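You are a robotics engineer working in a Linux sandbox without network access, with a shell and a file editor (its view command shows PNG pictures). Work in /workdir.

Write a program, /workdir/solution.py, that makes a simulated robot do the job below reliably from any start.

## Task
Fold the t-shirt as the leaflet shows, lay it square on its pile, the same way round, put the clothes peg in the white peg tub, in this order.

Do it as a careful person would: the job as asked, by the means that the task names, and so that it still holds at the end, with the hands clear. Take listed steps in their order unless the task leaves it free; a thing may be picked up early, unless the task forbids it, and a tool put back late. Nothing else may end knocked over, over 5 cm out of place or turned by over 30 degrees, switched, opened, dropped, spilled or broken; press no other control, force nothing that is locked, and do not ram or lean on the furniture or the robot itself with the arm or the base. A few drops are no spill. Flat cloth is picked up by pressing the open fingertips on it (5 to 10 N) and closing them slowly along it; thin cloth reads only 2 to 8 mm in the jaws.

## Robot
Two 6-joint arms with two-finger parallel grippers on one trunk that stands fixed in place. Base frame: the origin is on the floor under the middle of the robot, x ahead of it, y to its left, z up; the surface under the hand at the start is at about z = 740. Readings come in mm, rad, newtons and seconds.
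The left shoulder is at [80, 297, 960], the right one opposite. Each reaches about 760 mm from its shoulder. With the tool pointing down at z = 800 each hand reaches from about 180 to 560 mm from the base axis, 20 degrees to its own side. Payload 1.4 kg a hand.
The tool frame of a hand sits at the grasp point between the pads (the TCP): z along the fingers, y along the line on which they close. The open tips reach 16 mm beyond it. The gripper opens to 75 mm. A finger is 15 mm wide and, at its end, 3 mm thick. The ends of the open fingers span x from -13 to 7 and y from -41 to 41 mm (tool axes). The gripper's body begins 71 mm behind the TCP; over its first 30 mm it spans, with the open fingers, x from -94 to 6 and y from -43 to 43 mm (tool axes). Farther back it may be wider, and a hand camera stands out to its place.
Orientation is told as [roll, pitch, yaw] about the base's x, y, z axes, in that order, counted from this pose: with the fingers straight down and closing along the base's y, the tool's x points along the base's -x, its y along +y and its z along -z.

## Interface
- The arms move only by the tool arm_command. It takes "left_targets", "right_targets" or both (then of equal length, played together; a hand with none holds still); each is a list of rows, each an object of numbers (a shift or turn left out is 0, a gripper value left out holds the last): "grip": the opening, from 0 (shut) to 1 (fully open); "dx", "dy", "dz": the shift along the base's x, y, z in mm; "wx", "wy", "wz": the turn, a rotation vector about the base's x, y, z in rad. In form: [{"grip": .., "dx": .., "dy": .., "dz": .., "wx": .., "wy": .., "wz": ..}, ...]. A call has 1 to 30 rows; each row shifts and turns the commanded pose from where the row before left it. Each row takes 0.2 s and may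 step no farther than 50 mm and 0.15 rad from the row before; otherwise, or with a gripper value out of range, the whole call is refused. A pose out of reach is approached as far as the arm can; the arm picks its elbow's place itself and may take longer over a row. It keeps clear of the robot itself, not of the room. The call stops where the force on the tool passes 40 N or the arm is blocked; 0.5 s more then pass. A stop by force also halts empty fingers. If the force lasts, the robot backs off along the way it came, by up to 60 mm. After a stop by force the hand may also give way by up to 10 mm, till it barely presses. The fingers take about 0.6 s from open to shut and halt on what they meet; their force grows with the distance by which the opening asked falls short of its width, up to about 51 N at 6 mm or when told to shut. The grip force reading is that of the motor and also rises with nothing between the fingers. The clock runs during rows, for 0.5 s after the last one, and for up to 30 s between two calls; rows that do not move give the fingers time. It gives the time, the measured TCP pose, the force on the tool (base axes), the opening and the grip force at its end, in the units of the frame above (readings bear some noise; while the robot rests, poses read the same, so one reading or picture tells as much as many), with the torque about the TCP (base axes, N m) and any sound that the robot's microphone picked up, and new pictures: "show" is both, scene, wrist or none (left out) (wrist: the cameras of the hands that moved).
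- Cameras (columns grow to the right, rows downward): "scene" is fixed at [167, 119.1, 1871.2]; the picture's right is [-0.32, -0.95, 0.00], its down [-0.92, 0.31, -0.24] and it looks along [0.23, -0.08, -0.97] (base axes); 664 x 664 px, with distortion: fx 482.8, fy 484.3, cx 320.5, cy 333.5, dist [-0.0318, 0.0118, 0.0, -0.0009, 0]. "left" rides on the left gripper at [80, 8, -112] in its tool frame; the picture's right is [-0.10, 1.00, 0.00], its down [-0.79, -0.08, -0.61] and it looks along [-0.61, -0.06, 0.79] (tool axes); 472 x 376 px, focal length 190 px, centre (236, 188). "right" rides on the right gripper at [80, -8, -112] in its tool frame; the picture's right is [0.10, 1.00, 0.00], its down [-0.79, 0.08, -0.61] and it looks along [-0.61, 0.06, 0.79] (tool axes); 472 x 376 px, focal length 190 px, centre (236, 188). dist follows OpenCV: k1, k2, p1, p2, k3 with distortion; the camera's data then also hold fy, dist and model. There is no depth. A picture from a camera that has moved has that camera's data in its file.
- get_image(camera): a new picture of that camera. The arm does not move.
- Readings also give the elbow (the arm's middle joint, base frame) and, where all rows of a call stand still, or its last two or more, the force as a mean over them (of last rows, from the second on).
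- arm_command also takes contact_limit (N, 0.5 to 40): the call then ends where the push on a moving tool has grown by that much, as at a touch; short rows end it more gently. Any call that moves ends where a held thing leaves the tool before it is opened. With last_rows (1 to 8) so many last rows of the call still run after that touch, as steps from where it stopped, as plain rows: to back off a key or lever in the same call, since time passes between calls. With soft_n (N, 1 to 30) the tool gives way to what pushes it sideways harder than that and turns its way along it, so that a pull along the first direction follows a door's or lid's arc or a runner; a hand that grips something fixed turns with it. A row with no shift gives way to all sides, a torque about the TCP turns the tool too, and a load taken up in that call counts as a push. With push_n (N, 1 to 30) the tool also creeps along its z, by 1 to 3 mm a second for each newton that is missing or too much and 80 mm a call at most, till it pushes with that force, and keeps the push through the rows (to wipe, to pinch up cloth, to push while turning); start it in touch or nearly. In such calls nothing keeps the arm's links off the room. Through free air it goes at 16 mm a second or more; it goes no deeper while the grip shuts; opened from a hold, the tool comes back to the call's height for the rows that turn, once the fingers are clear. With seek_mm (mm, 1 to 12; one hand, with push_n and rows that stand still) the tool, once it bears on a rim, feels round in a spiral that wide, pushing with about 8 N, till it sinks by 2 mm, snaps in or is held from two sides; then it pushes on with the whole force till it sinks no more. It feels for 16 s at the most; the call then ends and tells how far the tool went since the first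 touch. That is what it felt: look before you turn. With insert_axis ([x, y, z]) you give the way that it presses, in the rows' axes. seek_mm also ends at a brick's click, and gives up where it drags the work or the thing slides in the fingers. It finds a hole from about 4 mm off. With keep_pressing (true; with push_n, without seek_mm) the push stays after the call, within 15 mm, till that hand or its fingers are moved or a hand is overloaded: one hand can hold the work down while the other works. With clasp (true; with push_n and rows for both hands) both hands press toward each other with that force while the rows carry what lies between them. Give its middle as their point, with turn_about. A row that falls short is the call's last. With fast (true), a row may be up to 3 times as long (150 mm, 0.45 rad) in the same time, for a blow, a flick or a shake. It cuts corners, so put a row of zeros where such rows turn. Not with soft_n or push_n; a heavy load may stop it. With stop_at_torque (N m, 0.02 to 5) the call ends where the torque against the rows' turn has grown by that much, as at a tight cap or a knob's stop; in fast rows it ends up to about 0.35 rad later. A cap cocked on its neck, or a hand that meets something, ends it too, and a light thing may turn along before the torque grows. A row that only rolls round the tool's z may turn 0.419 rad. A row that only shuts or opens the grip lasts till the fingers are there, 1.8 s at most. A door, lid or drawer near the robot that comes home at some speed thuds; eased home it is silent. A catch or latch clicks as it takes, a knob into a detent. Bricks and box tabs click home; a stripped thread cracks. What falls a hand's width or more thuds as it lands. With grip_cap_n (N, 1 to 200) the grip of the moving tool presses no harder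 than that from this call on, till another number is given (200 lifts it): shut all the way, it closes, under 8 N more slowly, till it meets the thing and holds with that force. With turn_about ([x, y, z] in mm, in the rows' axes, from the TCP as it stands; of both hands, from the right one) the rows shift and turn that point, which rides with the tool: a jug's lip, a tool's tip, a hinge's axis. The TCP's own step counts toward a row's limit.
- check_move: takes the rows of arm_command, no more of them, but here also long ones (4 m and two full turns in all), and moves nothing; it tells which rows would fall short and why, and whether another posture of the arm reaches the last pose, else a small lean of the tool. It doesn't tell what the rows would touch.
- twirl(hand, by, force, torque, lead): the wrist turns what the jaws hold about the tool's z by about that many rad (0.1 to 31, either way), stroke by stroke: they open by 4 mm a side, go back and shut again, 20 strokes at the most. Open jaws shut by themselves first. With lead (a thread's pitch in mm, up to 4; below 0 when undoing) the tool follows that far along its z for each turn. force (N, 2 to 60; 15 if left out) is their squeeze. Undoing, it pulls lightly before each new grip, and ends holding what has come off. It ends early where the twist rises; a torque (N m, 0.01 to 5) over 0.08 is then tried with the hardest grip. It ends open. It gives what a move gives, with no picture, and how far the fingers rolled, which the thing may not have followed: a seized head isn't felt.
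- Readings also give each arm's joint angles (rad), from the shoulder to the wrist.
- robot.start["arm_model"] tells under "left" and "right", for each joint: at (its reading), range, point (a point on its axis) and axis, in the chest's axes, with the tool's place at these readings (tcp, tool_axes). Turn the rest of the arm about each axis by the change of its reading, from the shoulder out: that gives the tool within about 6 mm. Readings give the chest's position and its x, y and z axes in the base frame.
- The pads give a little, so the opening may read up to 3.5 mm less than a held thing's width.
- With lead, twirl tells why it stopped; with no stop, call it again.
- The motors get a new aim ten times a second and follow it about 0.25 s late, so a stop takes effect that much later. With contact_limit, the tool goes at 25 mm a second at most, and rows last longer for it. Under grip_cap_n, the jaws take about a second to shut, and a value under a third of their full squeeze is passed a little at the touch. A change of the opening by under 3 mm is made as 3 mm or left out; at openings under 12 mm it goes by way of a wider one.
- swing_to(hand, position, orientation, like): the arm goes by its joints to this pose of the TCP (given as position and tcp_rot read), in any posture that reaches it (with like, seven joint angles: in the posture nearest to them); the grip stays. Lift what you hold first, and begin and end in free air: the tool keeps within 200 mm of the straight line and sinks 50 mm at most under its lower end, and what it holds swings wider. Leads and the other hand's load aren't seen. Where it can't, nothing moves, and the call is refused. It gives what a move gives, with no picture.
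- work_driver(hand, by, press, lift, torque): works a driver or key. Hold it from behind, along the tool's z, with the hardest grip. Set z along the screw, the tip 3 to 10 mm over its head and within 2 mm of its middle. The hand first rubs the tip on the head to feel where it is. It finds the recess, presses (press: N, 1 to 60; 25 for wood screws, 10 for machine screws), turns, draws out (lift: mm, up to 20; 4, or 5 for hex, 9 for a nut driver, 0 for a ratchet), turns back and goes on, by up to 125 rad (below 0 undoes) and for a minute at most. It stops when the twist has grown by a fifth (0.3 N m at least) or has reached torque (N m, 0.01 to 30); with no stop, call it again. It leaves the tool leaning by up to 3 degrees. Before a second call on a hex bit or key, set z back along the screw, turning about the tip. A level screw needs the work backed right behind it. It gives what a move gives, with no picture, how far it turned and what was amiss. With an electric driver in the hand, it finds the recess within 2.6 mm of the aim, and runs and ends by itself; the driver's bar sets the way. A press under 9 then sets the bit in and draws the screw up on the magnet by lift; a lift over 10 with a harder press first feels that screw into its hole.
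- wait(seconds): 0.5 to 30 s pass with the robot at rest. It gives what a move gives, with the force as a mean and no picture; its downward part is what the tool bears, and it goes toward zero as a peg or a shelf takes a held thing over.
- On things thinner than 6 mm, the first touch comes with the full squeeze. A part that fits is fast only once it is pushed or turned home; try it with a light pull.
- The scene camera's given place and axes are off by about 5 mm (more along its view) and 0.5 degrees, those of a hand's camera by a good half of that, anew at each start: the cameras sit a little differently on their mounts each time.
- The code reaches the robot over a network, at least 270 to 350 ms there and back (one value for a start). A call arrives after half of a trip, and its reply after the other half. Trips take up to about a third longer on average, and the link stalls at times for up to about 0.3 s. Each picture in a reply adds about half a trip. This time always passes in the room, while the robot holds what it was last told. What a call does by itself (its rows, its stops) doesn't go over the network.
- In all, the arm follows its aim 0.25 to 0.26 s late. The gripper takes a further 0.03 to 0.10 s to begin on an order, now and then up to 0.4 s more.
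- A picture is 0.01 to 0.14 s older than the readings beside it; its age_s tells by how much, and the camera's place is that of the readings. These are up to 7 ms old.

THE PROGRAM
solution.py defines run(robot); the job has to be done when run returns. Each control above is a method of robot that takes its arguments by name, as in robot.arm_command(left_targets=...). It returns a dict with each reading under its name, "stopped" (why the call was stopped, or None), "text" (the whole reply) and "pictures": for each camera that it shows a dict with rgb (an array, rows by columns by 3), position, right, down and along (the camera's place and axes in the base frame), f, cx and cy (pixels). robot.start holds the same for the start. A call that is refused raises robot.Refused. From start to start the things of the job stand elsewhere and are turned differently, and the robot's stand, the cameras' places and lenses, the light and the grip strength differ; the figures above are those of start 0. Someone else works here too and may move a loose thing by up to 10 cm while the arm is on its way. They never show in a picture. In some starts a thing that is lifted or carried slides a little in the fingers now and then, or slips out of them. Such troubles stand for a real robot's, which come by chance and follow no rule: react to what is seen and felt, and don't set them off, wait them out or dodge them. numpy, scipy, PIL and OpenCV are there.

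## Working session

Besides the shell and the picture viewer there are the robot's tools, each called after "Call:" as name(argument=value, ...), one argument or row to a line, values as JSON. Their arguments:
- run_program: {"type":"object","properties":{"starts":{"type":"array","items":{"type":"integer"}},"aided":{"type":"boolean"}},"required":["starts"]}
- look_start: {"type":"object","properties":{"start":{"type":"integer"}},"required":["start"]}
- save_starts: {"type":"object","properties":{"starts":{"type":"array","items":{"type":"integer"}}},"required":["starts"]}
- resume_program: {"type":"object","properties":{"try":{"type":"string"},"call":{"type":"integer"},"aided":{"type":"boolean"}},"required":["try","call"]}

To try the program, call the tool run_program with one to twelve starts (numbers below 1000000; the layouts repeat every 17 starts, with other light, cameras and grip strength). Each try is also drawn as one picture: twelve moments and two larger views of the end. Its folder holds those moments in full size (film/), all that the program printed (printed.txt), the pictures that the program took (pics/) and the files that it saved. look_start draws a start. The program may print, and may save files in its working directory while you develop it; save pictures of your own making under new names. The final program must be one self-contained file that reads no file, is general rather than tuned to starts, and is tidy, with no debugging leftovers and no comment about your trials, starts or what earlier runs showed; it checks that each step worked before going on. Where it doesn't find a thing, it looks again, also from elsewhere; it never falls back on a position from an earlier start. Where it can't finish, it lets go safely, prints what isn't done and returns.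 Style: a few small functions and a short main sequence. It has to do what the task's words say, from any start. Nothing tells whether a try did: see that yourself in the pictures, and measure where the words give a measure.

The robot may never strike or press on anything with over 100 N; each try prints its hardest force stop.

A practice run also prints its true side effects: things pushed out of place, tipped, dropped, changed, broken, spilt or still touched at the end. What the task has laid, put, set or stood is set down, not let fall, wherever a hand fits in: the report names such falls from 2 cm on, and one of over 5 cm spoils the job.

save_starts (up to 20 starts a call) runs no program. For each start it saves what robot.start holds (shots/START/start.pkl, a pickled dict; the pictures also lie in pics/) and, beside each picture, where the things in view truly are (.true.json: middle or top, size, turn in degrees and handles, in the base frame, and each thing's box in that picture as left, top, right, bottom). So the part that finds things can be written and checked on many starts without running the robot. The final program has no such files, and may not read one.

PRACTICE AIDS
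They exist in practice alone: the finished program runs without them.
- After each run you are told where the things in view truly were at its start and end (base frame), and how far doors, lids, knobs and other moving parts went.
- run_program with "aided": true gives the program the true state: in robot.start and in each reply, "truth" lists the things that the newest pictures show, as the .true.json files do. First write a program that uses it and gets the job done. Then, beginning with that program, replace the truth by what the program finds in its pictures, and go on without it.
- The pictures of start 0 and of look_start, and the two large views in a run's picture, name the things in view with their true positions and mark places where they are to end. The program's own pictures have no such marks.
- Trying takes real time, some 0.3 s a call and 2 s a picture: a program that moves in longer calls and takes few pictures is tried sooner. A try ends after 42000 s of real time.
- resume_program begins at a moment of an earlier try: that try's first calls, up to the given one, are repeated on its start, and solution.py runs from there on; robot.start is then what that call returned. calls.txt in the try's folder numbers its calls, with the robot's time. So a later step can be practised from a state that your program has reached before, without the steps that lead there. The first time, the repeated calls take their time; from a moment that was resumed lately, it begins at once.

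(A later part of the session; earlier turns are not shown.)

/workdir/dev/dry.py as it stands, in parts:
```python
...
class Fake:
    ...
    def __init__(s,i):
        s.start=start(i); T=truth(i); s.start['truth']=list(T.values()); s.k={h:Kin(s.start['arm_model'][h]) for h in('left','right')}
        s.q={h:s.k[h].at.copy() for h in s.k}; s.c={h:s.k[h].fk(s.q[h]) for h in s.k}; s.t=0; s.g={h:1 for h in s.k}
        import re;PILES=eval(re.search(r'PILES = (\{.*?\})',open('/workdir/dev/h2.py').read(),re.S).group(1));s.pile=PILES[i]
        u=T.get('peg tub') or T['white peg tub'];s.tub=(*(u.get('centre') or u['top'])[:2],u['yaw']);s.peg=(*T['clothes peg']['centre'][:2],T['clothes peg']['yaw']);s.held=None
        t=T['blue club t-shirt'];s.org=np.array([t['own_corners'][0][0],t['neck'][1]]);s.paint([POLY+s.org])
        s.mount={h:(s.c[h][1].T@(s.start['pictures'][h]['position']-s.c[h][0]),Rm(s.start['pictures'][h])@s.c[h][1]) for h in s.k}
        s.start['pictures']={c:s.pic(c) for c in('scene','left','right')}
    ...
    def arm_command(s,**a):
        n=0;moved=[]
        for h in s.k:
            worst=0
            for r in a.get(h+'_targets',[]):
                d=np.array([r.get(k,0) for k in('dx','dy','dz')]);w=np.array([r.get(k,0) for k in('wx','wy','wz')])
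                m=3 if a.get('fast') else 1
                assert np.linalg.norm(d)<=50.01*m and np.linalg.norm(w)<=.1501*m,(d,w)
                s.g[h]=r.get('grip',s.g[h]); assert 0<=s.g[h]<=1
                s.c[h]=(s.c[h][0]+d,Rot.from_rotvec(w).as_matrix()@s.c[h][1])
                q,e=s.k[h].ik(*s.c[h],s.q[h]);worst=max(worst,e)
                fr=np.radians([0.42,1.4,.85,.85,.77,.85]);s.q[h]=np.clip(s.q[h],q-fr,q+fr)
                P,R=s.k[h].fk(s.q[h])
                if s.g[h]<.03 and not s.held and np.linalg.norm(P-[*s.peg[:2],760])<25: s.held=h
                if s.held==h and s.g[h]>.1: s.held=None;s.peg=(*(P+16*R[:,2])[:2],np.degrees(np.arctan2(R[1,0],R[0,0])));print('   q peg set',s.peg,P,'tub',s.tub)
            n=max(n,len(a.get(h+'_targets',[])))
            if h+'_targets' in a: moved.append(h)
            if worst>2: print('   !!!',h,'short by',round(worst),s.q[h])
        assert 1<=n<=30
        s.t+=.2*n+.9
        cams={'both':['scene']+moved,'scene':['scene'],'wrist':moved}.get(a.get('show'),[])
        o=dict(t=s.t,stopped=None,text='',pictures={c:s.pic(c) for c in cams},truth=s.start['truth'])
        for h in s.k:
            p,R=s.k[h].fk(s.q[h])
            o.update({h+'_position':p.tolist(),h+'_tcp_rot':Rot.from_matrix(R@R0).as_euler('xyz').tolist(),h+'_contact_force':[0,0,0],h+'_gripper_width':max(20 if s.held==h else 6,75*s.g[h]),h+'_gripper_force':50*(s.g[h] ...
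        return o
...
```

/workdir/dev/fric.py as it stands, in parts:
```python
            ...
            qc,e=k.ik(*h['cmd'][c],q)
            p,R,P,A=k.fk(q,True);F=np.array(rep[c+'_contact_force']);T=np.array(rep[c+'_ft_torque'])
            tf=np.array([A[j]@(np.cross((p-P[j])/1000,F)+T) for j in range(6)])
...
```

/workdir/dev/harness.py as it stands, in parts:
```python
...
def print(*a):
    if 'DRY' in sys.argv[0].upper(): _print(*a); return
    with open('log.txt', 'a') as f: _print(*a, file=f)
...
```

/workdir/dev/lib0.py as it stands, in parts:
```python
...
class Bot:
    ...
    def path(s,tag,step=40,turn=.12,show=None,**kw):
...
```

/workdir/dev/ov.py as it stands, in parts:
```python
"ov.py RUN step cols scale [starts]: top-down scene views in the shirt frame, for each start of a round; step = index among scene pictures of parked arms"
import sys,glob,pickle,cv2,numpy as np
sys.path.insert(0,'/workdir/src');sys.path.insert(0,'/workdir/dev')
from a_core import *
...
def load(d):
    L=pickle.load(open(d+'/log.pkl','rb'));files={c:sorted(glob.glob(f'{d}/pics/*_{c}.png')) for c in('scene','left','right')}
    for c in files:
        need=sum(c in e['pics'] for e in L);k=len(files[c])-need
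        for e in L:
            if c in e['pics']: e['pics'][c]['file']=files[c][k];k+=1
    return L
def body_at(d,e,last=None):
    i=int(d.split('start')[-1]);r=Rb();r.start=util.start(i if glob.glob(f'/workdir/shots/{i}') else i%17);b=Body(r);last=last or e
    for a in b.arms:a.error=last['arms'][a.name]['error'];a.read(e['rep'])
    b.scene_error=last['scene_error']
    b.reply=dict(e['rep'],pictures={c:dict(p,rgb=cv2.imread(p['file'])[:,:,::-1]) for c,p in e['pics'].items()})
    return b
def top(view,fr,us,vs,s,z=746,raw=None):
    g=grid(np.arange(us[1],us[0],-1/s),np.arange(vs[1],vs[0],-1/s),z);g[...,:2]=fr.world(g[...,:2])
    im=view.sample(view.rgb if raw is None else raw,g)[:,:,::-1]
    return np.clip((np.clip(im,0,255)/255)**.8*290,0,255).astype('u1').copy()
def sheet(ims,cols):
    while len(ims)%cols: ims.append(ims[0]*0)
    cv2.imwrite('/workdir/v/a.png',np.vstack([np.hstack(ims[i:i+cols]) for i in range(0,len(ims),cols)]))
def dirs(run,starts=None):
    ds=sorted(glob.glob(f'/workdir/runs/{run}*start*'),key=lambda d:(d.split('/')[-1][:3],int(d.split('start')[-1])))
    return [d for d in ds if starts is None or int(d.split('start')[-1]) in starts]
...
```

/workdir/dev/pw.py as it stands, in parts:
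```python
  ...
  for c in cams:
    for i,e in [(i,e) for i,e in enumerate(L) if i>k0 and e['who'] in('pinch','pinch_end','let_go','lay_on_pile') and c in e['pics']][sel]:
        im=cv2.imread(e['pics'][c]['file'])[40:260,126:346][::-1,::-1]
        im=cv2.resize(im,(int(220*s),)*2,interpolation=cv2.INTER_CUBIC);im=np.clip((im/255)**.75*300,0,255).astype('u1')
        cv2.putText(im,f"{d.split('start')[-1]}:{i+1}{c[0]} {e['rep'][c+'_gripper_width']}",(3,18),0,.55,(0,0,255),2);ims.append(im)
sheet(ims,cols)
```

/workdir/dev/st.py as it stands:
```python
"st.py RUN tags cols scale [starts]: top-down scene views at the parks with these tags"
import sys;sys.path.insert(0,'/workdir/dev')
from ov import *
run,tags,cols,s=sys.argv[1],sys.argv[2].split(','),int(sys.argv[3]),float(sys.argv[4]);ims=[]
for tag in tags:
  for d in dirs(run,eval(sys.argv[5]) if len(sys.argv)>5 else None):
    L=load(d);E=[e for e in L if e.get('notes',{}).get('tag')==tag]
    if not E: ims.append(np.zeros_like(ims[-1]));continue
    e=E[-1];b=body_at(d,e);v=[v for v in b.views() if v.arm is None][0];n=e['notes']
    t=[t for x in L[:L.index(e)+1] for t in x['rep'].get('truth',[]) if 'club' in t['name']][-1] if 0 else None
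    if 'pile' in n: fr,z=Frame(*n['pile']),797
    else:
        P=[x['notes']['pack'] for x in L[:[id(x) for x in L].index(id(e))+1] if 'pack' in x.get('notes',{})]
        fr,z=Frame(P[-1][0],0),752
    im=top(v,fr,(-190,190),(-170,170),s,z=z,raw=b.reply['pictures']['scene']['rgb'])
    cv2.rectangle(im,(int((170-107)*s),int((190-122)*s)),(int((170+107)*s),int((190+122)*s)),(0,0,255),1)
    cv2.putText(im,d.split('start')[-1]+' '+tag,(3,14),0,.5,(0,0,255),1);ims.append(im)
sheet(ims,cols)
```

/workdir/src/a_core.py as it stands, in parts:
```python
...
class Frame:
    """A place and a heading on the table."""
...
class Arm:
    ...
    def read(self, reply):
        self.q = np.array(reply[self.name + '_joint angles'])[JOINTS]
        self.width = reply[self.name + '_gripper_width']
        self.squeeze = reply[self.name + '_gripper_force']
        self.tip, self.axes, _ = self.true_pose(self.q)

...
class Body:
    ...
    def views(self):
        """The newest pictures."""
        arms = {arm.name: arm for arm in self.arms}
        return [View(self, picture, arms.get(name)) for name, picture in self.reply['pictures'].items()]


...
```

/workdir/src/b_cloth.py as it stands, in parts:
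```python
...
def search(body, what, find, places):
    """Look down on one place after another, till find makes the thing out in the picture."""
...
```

View /workdir/v/a.png

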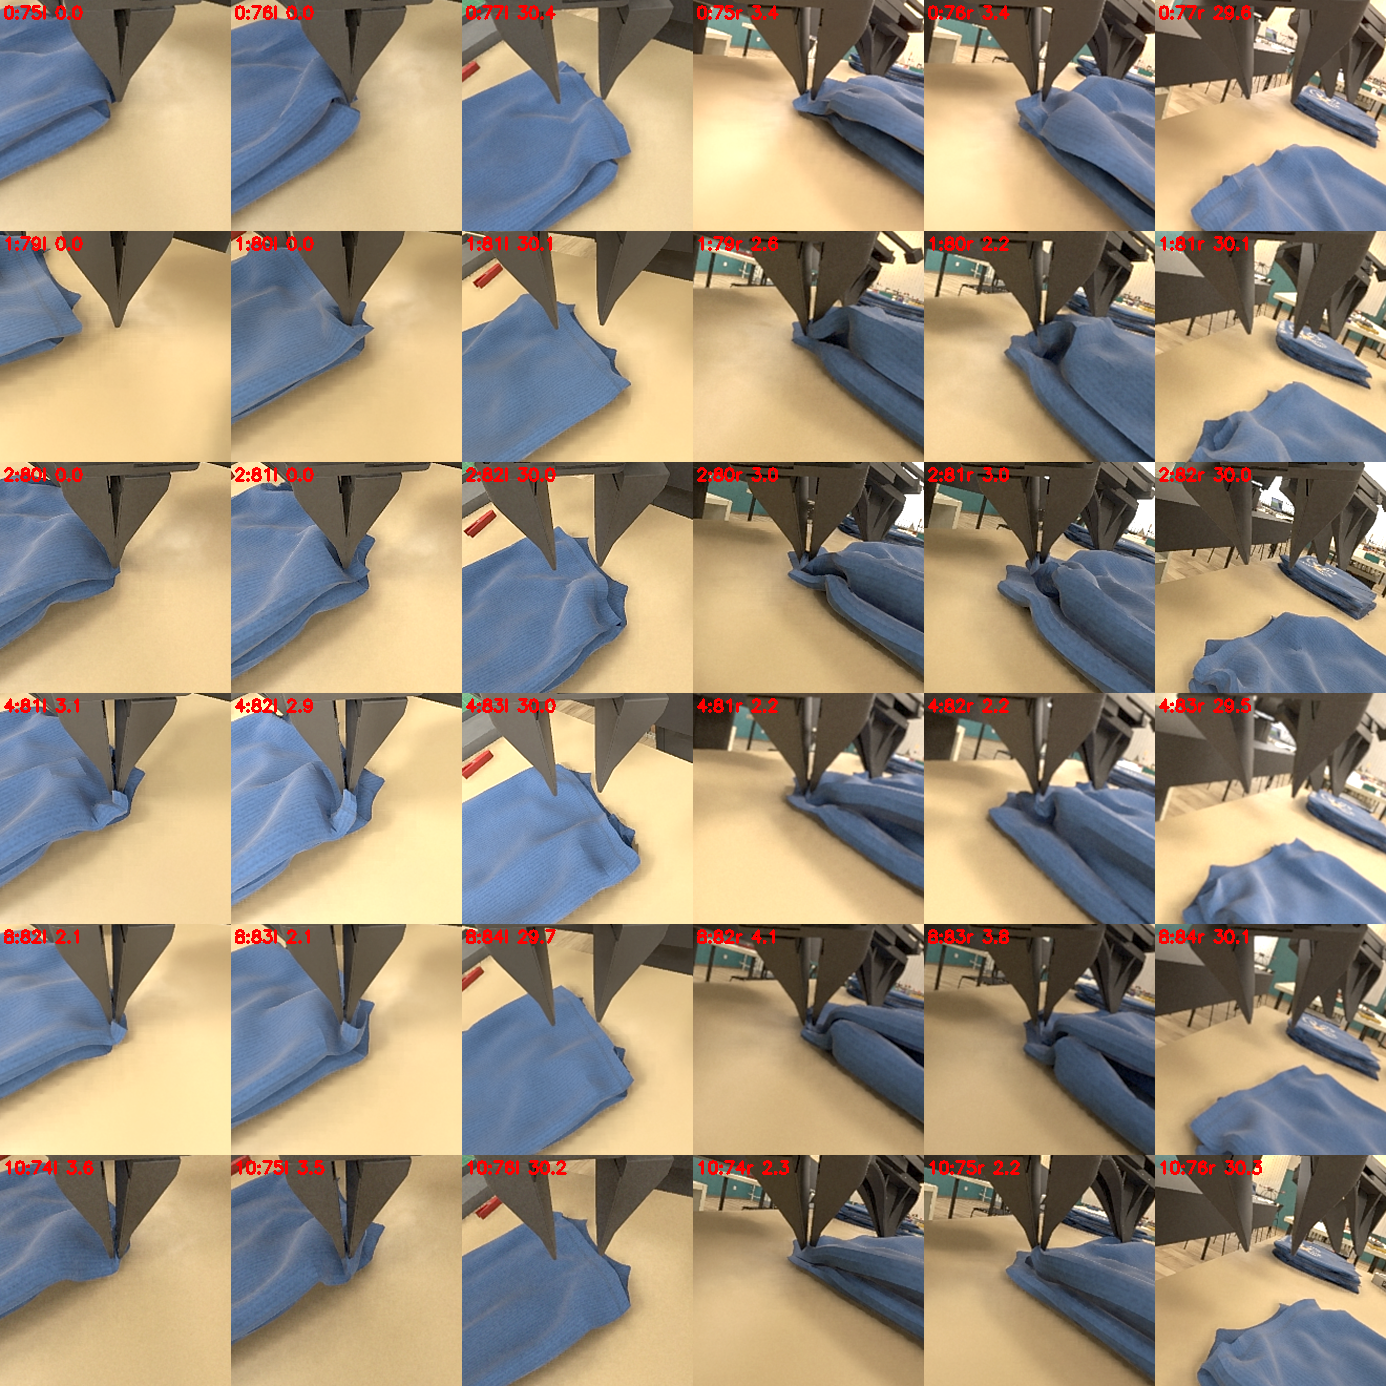

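```bash
cd /workdir && grep -n "^def \|^VAR" dev/lib4.py dev/x4.py dev/x3.py dev/x2.py | cut -c1-150; sed -n '/^def scoop/,/^def shove/p' dev/lib4.py | cut -c1-200 | head -90; ls runs/007_start0; python - <<'E'
import pickle,glob
for d in sorted(glob.glob('runs/00[5-7]*start1')):
    L=pickle.load(open(d+'/log.pkl','rb'));w=[e['who'] for e in L];print(d,[x for i,x in enumerate(w) if x not in('travel','hover') and x!=w[i-1]])
E
```

```text
dev/lib4.py:5:def tell(body):
dev/lib4.py:7:def park(body, frame, tag=''):
dev/lib4.py:10:def aside(body, arm):
dev/lib4.py:12:def flip(body, arm, shirt, fold, place, out, cloth, cloth_out, bite, peak, least, rake, lift=0):
dev/lib4.py:28:def fold_side(body, arm, shirt, fold):
dev/lib4.py:40:def see_strip(body, shirt):
dev/lib4.py:42:def slide(body, strip, by):
dev/lib4.py:49:def fold_hem(body, strip, size, inset, bite, lean, apart, land, rake):
dev/lib4.py:80:def see_pack(body, pack, spread=15):
dev/lib4.py:86:def side_axes(arm, heading, alpha, rho, spin=-90):
dev/lib4.py:88:def scoop(body, pack, size, u, alphas, rho, opening=68, depth=38, push=1.0, lift=0):
dev/lib4.py:100:def unhand(body, ways, opening=38):
dev/lib4.py:102:def turn_over(body, pack, size, cy, rho, apart, depth, back, lift=0):
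dev/lib4.py:115:def shove(body, arm, pack, place, target, level, push=4.0, opening=75, across=False, step=18):
dev/lib4.py:126:def carry(body, pack, size, pile, alphas, rho, apart, depth, back, lift=0):
dev/x4.py:2:VAR = {0: ((24, 28, 7, 4, 466, 35), (57, 4, 38, 40), (180, 4), 42),
dev/x4.py:16:def see_pile(body, pile, S0, tag):
dev/x4.py:26:def run(robot):
dev/x3.py:2:VAR = {0: (60, 36, 38, 34, .8, 6, 25, 'two', 'fold', 40),
dev/x3.py:16:def park(body, frame):
dev/x3.py:20:def aside(body, arm):
dev/x3.py:22:def flip(body, arm, shirt, fold, place, out, cloth, cloth_out, bite, peak, least, rake, lift=0):
dev/x3.py:38:def fold_side(body, arm, shirt, fold, V):
dev/x3.py:50:def see_strip(body, shirt):
dev/x3.py:53:def slide(body, strip, by):
dev/x3.py:60:def fold_hem(body, strip, size, mode):
dev/x3.py:86:def see_pack(body, pack, size=(250, 210)):
dev/x3.py:91:def transfer(body, pack, size, pile, mode, par):
dev/x3.py:136:def run(robot):
dev/x2.py:2:VAR = {0: (45, 32, 28, 30, .8, 0, 25, 'two', 'fold', 40),
dev/x2.py:16:def park(body, frame):
dev/x2.py:20:def aside(body, arm):
dev/x2.py:22:def flip(body, arm, shirt, fold, place, out, cloth, cloth_out, bite, peak, least, rake, roll=0):
dev/x2.py:35:def fold_side(body, arm, shirt, fold, V):
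dev/x2.py:45:def see_strip(body, shirt):
dev/x2.py:48:def slide(body, strip, by):
dev/x2.py:55:def fold_hem(body, strip, size, mode):
dev/x2.py:80:def see_pack(body, pack, size=(250, 210)):
dev/x2.py:85:def transfer(body, pack, size, pile, mode, par):
dev/x2.py:130:def run(robot):
def scoop(body, pack, size, u, alphas, rho, opening=68, depth=38, push=1.0, lift=0):
    """Slide a finger of each hand under a side edge of the pack, and shut."""
    aims, ends = {}, {}; rise = (opening / 2 + 3) * np.sin(np.radians(rho)); behind = (opening / 2 + 3) * np.cos(np.radians(rho))
    for a, alpha in alphas.items():
        way = unit(pack.heading - a.side * (90 - alpha)); c, s = unit(alpha)
        ends[a] = pack.world((u, a.side * (size[1] / 2 - depth)))
        aims[a] = Goal(at(ends[a] - way * ((depth + 13 + 8 * abs(s)) / c - behind), TABLE + rise + lift), side_axes(a, pack.heading, alpha, rho), opening / 75)
    hover(body, aims, TABLE + rise + lift + 6)
    body.move({a: [g, Goal(push=2), Goal(push=4), Goal(push=4)] for a, g in aims.items()}, step=12)
    levels = {a: a.tip[2] for a in aims}; print('   level', [round(z - TABLE - rise, 1) for z in levels.values()])
    body.move({a: [Goal(at(g.tip, levels[a]), push=push), Goal(at(ends[a], levels[a]), push=push), Goal(push=push)] for a, g in aims.items()}, step=12, show='wrist')
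    body.move({a: [Goal(at(ends[a], levels[a] - k * (rise - 22)), None, (1 - k) * opening / 75) for k in (.3, .6, 1)] + [Goal()] * 3 for a in aims}, show='wrist')
def unhand(body, ways, opening=38):
    body.move({a: [Goal(grip=opening / 150), Goal(grip=opening / 75), Goal(), Goal(a.goal.tip + at(25 * w, 3)), Goal(a.goal.tip + at(58 * w, 12)), Goal(a.goal.tip + at(66 * w, 80))] for a, w in ways.i
def turn_over(body, pack, size, cy, rho, apart, depth, back, lift=0):
    u = size[0] / 2 - back; span = size[0] - back
    scoop(body, pack, size, u, {a: 0 for a in body.arms}, rho, depth=depth, lift=lift)
    half = size[1] / 2 - depth + apart; end = Frame((305, cy + np.clip(20 - cy, -35, 40)), 0)
    mid = Frame((pack.world((u, 0)) + end.world((span + 12, 0))) / 2, pack.heading / 2)
    def goal(a, fr, u, z, alpha, rho, spin): return Goal(at(fr.world((u, a.side * half)), TABLE + z + lift * (z < 100)), side_axes(a, fr.heading, alpha, rho, spin))
    body.move({a: [goal(a, pack, u, 34, 0, rho, -90), goal(a, pack, u + 5, 100, 5, 62, -65), goal(a, mid, 0, 175, 12, 68, -35), goal(a, end, span + 15, span + 38, 20, 70, -5)] for a in body.arms}, ste
    tell(body)
    body.move({a: [goal(a, end, *p) for p in ((span - 25, span - 5, 22, 66, 20), (110, 142, 22, 58, 50), (45, 78, 20, 52, 72), (10, 38, 18, 48, 88), (0, 26, 18, 48, 90))] for a in body.arms}, step=34,
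    print('   q', [np.degrees(a.q) for a in body.arms])
    unhand(body, {a: unit(a.side * 100) for a in body.arms})
    stage(body, end, -back, span)
    return Frame(end.world((u, 0)), 0)
def shove(body, arm, pack, place, target, level, push=4.0, opening=75, across=False, step=18):
calls.txt
film
film.png
log.pkl
log.txt
pics
printed.txt
solution.py
runs/005_start1 ['survey', 'run', 'flip', 'pinch', 'flip', 'let_go', 'look', 'flip', 'pinch', 'flip', 'let_go', 'look', 'flip', 'pinch', 'flip', 'let_go', 'look', 'flip', 'pinch', 'flip', 'let_go', 'look']
runs/006_start1 ['look', 'park', 'aside', 'pinch', 'flip', 'let_go', 'look', 'aside', 'pinch', 'flip', 'let_go', 'look', 'park', 'aside', 'pinch', 'flip', 'let_go', 'look', 'aside', 'pinch', 'flip', 'let_go']
runs/007_start1 ['look', 'park', 'aside', 'pinch', 'flip', 'let_go', 'look', 'aside', 'pinch', 'flip', 'let_go', 'look', 'park', 'aside', 'pinch', 'flip', 'let_go', 'look', 'aside', 'pinch', 'flip', 'let_go', 'look', 'park', 'slide', 'look', 'park', 'fold_hem', 'pinch', 'fold_hem', 'let_go', 'look', 'park', 'pinch', 'transfer', 'look', 'run']
```

```bash
cd /workdir && python dev/st.py 012 turn,spin 6 0.65
```

```text
(no output)
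```

View /workdir/v/a.png

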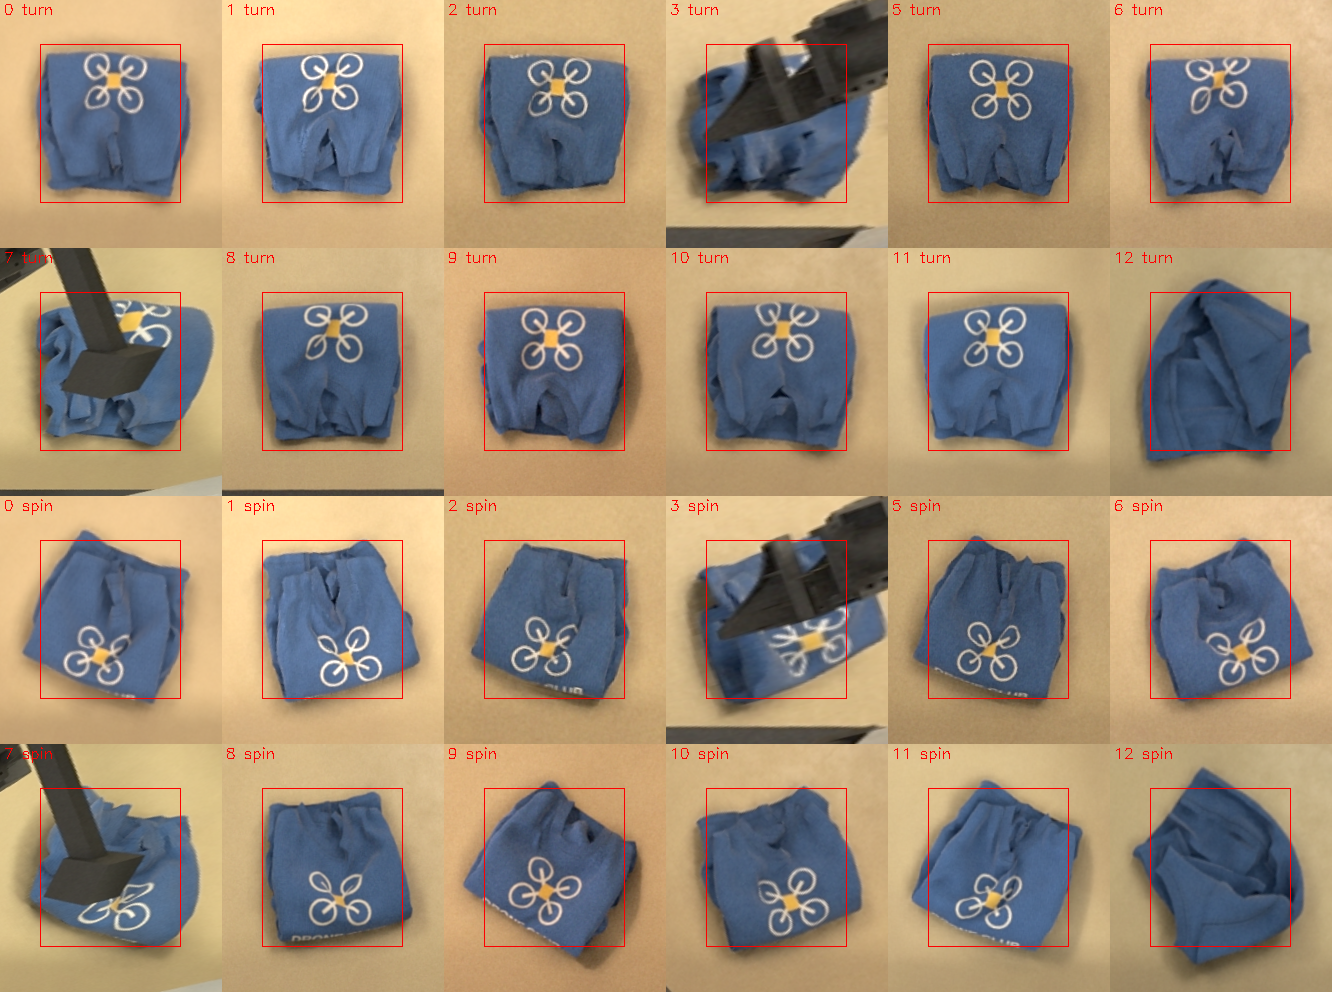

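```bash
cd /workdir && sed -n '2,15p;91,135p' dev/x3.py | cut -c1-210; for s in 0 1 2 3 5 6 7 8 9 10 11 12; do echo -n "$s: "; grep -E "transfer" runs/007_start$s/log.txt | head -2 | awk '{split($0,a," w "); printf "%s:%s ", $5,a[2]}'; echo; done; python - <<'E'
import sys;sys.path.insert(0,'/workdir/dev')
from ov import *
import re
PILES=eval(re.search(r'PILES = (\{.*?\})',open('/workdir/dev/h2.py').read(),re.S).group(1))
ims=[]
for d in dirs('007'):
    L=load(d);e=[e for e in L if 'scene' in e['pics']][-1];b=body_at(d,e);v=[v for v in b.views() if v.arm is None][0];n=int(d.split('start')[-1])
    im=top(v,Frame(PILES[n][:2],0),(-220,220),(-330,190),.62,z=790,raw=b.reply['pictures']['scene']['rgb']);cv2.putText(im,str(n),(3,18),0,.6,(0,0,255),2);ims.append(im)
sheet(ims,4)
E
```

```text
VAR = {0: (60, 36, 38, 34, .8, 6, 25, 'two', 'fold', 40),
       1: (60, 32, 32, 34, .8, 6, 25, 'two', 'side', 40),
       2: (60, 36, 38, 34, .85, 4, 25, 'one', 'fold', 46),
       3: (60, 32, 32, 34, .8, 4, 25, 'two', 'scoop', 1),
       5: (60, 36, 38, 34, .8, 6, 25, 'one', 'side', 46),
       6: (75, 36, 38, 34, .8, 4, 25, 'two', 'fold', 34),
       7: (75, 32, 32, 34, .8, 8, 25, 'two', 'scoop', 0),
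       8: (75, 36, 28, 34, .85, 8, 25, 'one', 'scoop', 1),
       9: (90, 36, 38, 34, .85, 6, 25, 'two', 'fold', 46),
       10: (75, 32, 28, 30, .9, 4, 25, 'two', 'side', 34),
       11: (90, 32, 38, 38, .8, 6, 25, 'two', 'scoop', 1),
       12: (60, 36, 32, 38, .8, 8, 25, 'two', 'fold', 52)}
SLEEVE = np.array([(293, 183), (277, 219), (376, 281), (386, 271), (420, 214)], float)
NECK = np.r_[[(474, 100)], HALF_SHIRT[8:], HALF_SHIRT[-2:7:-1] * [1, -1], [(474, -100)]]
def transfer(body, pack, size, pile, mode, par):
    L = body.left; top = 781
    if mode == 'fold':
        bite = par; place = pack.world((-size[0] / 2, 0)); h = pack.heading - 90; span = size[0] - bite
        tilt = L.tilt_for([at(place + 20 * pack.axes[0], CLOTH + z) for z in (0, 80)], h, 0)
        body.move({L: [Goal(at(place + [70, 0], 920), hand_axes(h, tilt))]})
        pinch(body, {L: (place, -pack.axes[0], hand_axes(h, tilt))}, bite, TABLE + 4, 10, 6, show='wrist')
        p = L.goal.tip; f = pack.axes[0]
        body.move({L: [Goal(p + 12 * UP), Goal(p + at(50 * f, 120)), Goal(p + at(70 * f, span + 55), hand_axes(h, tilt, 10))]}, step=34, show='both')
        H = pile.heading + 90; far = size[0] / 2
        hang = at(pile.world((far + 10, 0)), top + span + 22)
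        mid = Goal(at((hang[:2] + L.goal.tip[:2]) / 2 + [25, 0], hang[2]), hand_axes((h + H) / 2, tilt + 12, 0))
        body.move({L: [mid, Goal(hang, hand_axes(H, tilt, -28))]}, step=42, show='both')
        way, eu = -pile.axes[0], -size[0] / 2 + bite + 2
        path = [Goal(at(pile.world((u, 0)), top + z), hand_axes(H, tilt, r)) for u, z, r in
                ((far - 25, span - 12, -22), (far - 95, span - 72, -15), ((far - 95 + eu) / 2, (span - 72) / 2 + 8, -10), (eu + 20, 32, -5), (eu, 18, 0))]
    else:
        place = pack.world((0, size[1] / 2)); out = pack.axes[1]; h = pack.heading
        tilt = L.tilt_for([at(place, CLOTH + z) for z in (0, 80)], h, 0)
        if mode == 'side':
            bite = par
            pinch(body, {L: (place, out, hand_axes(h, tilt))}, bite, TABLE + 4, 10, 6, show='wrist')
        else:
            bite = 25; axes = hand_axes(h, tilt, -40); c = axes[:, 1]; w = 55; R = body.right
            if par:
                p = at(pack.world((-20, -55)), TABLE + 8); hold = Goal(p, hand_axes(55, R.tilt_for([p], 55, 28)), 0.4)
                hover(body, {R: hold}, TABLE + 20); body.move({R: [hold, Goal(push=4)]}, step=15)
            low = at(place + 14 * out, TABLE + 1); aim = Goal(low - (w / 2 + 2) * c, axes, w / 75)
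            hover(body, {L: aim}, aim.tip[2])
            deep = aim.tip - at(out * 46, 0)
            body.move({L: [aim, Goal(push=3), Goal(push=3), Goal(deep, push=3), Goal(push=3)]}, step=11, show='wrist')
            body.move({L: [Goal(deep + c * (w / 2 - 3) * k, None, w / 75 * (1 - k), 2) for k in (.25, .5, .75, 1)] + [Goal(push=2)] * 2}, show='wrist')
            if par: aside(body, R)
        p = L.goal.tip; span = size[1] - bite
        body.move({L: [Goal(p + 12 * UP), Goal(p + at(-35 * out, 110), hand_axes(h, tilt, -15 * (mode != 'side'))), Goal(p + at(-40 * out, span + 60), hand_axes(h, tilt))]}, step=34, show='both')
        H = pile.heading; far = size[1] / 2; way, ev = -pile.axes[1], -size[1] / 2 + bite + 2
        body.move({L: [Goal(at(pile.world((0, far + 10)), top + span + 22), hand_axes(H, tilt))]}, step=42, show='both')
        path = [Goal(at(pile.world((0, v)), top + z), hand_axes(H, tilt, r)) for v, z, r in
                ((far - 25, span - 12, 8), (far - 85, span - 62, 22), ((far - 85 + ev) / 2, (span - 62) / 2 + 8, 35), (ev + 18, 30, 48), (ev, 16, 52))]
    body.move({L: path[:3]}, step=28, show='both')
    body.move({L: path[3:]}, step=22, show='both', settle=True)
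    if mode == 'fold': let_go(body, {L: way}, 15)
    else:
        p = L.goal.tip
        body.move({L: [Goal(grip=.16), Goal(), Goal(p + at(way * 25, 4)), Goal(p + at(way * 60, 14)), Goal(p + at(way * 70, 80))]}, step=22)
0: l:74.9 0.0  l:4.2 10.9  
1: l:3.8 11.6  l:3.8 11.1  
2: l:75.0 0.0  l:3.6 53.0  
3: r:30.3 0.3  l:54.1 1.7  
5: l:7.6 42.3  l:7.6 43.3  
6: l:75.1 0.0  l:0.0 40.8  
7: l:54.0 0.5  l:6.8 47.8  
8: r:29.5 0.1  l:54.0 0.1  
9: l:75.0 0.1  l:6.5 18.4  
10: l:4.2 52.8  l:4.0 53.1  
11: r:29.6 0.1  l:55.0 0.0  
12: l:74.8 0.1  l:7.0 49.9  
```

View /workdir/v/a.png

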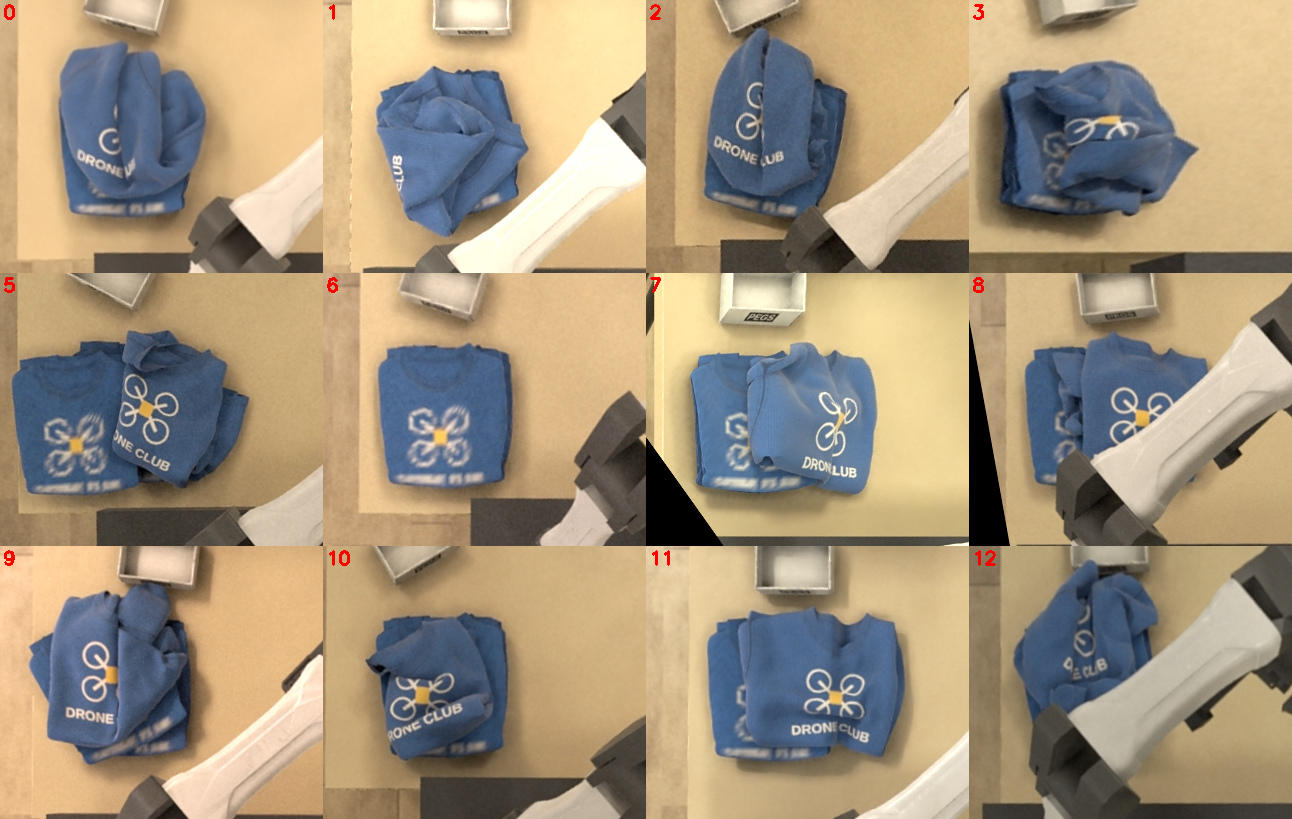

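```bash
cd /workdir && python - <<'E'
import sys;sys.path.insert(0,'/workdir/dev')
from ov import *
np.set_printoptions(precision=1,suppress=True,linewidth=200)
for d in dirs('014'):
    L=pickle.load(open(d+'/log.pkl','rb'))
    for k,e in enumerate(L):
        st=e['rep']['stopped']
        if st and '40 N' in e['rep']['text']:
            t=[l for l in e['rep']['text'].split('\n') if 'stopped' in l][0];h='right' if 'right hand)' in t else 'left';a=e['arms'][h];p=L[k-1]['arms'][h]
            print(d[-7:],k+1,e['who'],t[t.index('stopped in')+11:][:22],'from',p['tip'],'to',a['tip'],'q',np.degrees(a['q']).round(),'F',e['rep'][h+'_contact_force'],e['rep'][h+'_ft_torque'],'w',e['rep'][h+'_gripper_width'])
L=pickle.load(open('runs/014_start1/log.pkl','rb'));print(L[49]['rep']['text'][:1200])
E
grep -E "^ ?(49|50) " runs/014_start1/calls.txt | cut -c1-1500
```

```text
_start1 50 pinch row 5 (right hand): th from [ 266.8 -157.3  775.5] to [ 261.  -159.2  743.8] q [ 29.   8. 158. -11.  66. -56.] F [-0.6, -1.5, 6.0] [-0.09, 0.18, 0.09] w 32.6
_start1 85 pinch row 6 (right hand): th from [261.8 -85.2 785. ] to [259.8 -86.9 748.8] q [ 36.  15. 156. -24.  55. -60.] F [-0.5, -2.6, 6.0] [-0.22, 0.18, 0.09] w 53.1
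_start1 92 pinch row 5 (right hand): th from [264.9 -87.5 778.4] to [257.4 -90.5 748.8] q [ 35.  15. 156. -23.  54. -60.] F [0.8, -2.9, 4.3] [-0.16, 0.27, 0.12] w 60.2
_start1 124 finish row 2 (left hand): the from [460.  285.4 975.6] to [461.9 285.8 966.8] q [ 1. 39. 50. 84. 90. -0.] F [-3.8, -0.4, -2.8] [-0.01, -0.07, 0.01] w 19.2
_start2 51 pinch row 5 (right hand): th from [ 273.7 -116.1  773.4] to [ 271.7 -117.6  745.5] q [ 37.  14. 151. -11.  69. -50.] F [0.3, -1.9, 5.0] [-0.11, 0.02, 0.0] w 33.6
_start2 86 pinch row 14 (right hand): t from [280.  -47.4 787.5] to [282.7 -46.1 746.8] q [ 37.  25. 140. -10.  49. -71.] F [1.2, -1.0, 2.9] [-0.11, -0.01, -0.07] w 30.2
_start2 127 finish row 2 (left hand): the from [440.  372.6 962.7] to [434.7 371.4 940.9] q [-11.  33.  67.  76.  88.  -8.] F [-5.6, -1.2, -4.3] [-0.05, -0.08, 0.01] w 18.4
_start3 63 pinch row 11 (left hand): th from [285.3 132.  776.3] to [277.8 133.7 739.3] q [ 28.  17. 148.   2.  62. -63.] F [-0.3, -0.3, 2.5] [0.06, -0.18, 0.01] w 21.1
_start4 55 pinch row 9 (left hand): the from [273.4  41.7 767.6] to [271.3  42.9 743.2] q [ 49.  21. 141.  -8.  76. -43.] F [0.7, 0.1, 1.8] [0.02, -0.06, 0.0] w 19.4
_start4 87 pinch row 6 (left hand): the from [303.8  77.3 786.7] to [299.2  81.7 748.2] q [ 47.  21. 135.  10.  84. -79.] F [-1.0, 0.2, 2.0] [0.12, 0.11, 0.04] w 61.9
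_start4 124 finish row 2 (left hand): the from [465.7 359.4 964.1] to [468.1 360.2 958. ] q [-9. 35. 59. 78. 90. -8.] F [-6.4, 0.0, -4.4] [0.0, -0.08, -0.01] w 19.2
_start5 71 pinch row 6 (right hand): th from [265.7 -42.4 785.1] to [263.1 -47.  744.9] q [ 42.  22. 152. -25.  62. -60.] F [-2.4, -1.9, 0.7] [0.0, -0.03, 0.03] w 49.0
_start5 77 pinch row 6 (right hand): th from [266.9 -46.3 785.5] to [264.6 -47.5 746.4] q [ 42.  22. 152. -25.  61. -61.] F [-1.7, -3.3, 2.3] [-0.02, -0.02, 0.08] w 56.2
_start5 123 finish row 10 (left hand): th from [411.5 406.1 933.6] to [395.6 414.8 774.7] q [-20.  35. 102.  38.  85.  -9.] F [0.8, -0.8, 1.3] [0.03, -0.09, -0.01] w 15.7
_start8 52 pinch row 5 (right hand): th from [ 276.5 -151.5  775. ] to [ 270.9 -154.2  744.6] q [ 30.  12. 154.  -8.  68. -61.] F [-0.7, -2.0, 4.0] [-0.01, 0.1, 0.01] w 32.6
_start8 94 pinch row 15 (right hand): t from [271.4 -66.  786.7] to [272.6 -64.3 745.1] q [ 37.  22. 149. -22.  56. -62.] F [0.9, 0.4, 1.1] [-0.07, -0.02, -0.08] w 19.0
_start8 131 finish row 3 (left hand): the from [454.9 294.7 960.9] to [454.5 295.6 927.6] q [ 1. 37. 63. 76. 89. -3.] F [-6.0, 1.0, -3.4] [-0.03, -0.1, -0.01] w 15.5
start10 86 pinch row 13 (right hand): t from [276.  -40.  786.3] to [268.2 -45.  741.4] q [ 41.  22. 146. -16.  58. -59.] F [-0.1, 0.0, 2.3] [-0.05, 0.0, -0.05] w 36.4
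start10 117 finish row 2 (left hand): the from [440.7 403.2 959. ] to [437.7 402.3 943.4] q [-15.  33.  66.  77.  91.  -4.] F [-6.3, -1.8, -4.0] [0.03, -0.07, 0.03] w 18.5
t: 150.5
left_position: [270.9, 18.9, 756.6]
left_tcp_rot: [0.093, -0.466, -1.639]
left_contact_force: [1.3, -2.0, -3.1]
left_ft_torque: [-0.05, -0.05, 0.02]
left_gripper_width: 33.0
left_gripper_force: 0.1
left_joint angles: [0.892, 0.461, 0.0, 2.293, -0.028, 1.333, -0.675]
left_elbow: [146.0, 192.9, 1196.0]
right_position: [266.8, -147.2, 769.5]
right_tcp_rot: [-0.175, -0.571, 1.623]
right_contact_force: [-0.6, -1.5, 6.0]
right_ft_torque: [-0.09, 0.18, 0.09]
right_gripper_width: 32.6
right_gripper_force: 0.6
right_joint angles: [0.506, 0.143, 0.0, 2.756, -0.195, 1.157, -0.97]
right_elbow: [109.9, -271.9, 1221.0]
left joints allow a turn about the tool's z of: [1.396, -2.793]
right joints allow a turn about the tool's z of: [0.873, -0.698]
chest position: [0.0, -0.0, 960.0]
chest axes: [[1.0, 0.0, 0.0001], [0.0, 1.0, 0.0], [-0.0001, 0.0, 1.0]]
stops so far: 1, the hardest at 40 N
stopped in row 5 (right hand): the force on the tool passed its limit at 40 N (the readings are from after the stop); the commanded pose is now the measured one
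49 148.7 s arm_command
50 150.5 s arm_command
```

```bash
cd /workdir && cat > /tmp/hp.py <<'E'
import sys;sys.path.insert(0,'/workdir/dev')
from ov import *
ims=[]
for d in dirs('014'):
  L=load(d);k0=([k for k,e in enumerate(L) if e['who']=='fold_hem']+[999])[0]
  for i,e in enumerate(L[:k0]):
    if e['who']=='pinch_end':
      for c in e['moved']:
        im=cv2.imread(e['pics'][c]['file'])[70:240,151:321][::-1,::-1]
        im=cv2.resize(im,(200,)*2,interpolation=cv2.INTER_CUBIC);im=np.clip((im/255)**.75*300,0,255).astype('u1')
        cv2.putText(im,f"{d.split('start')[-1]}:{i+1}{c[0]} {e['rep'][c+'_gripper_width']} {e['rep'][c+'_gripper_force']:.0f}",(3,18),0,.55,(0,0,255),2);ims.append(im)
sheet(ims,7)
E
python /tmp/hp.py
```

```text
(no output)
```

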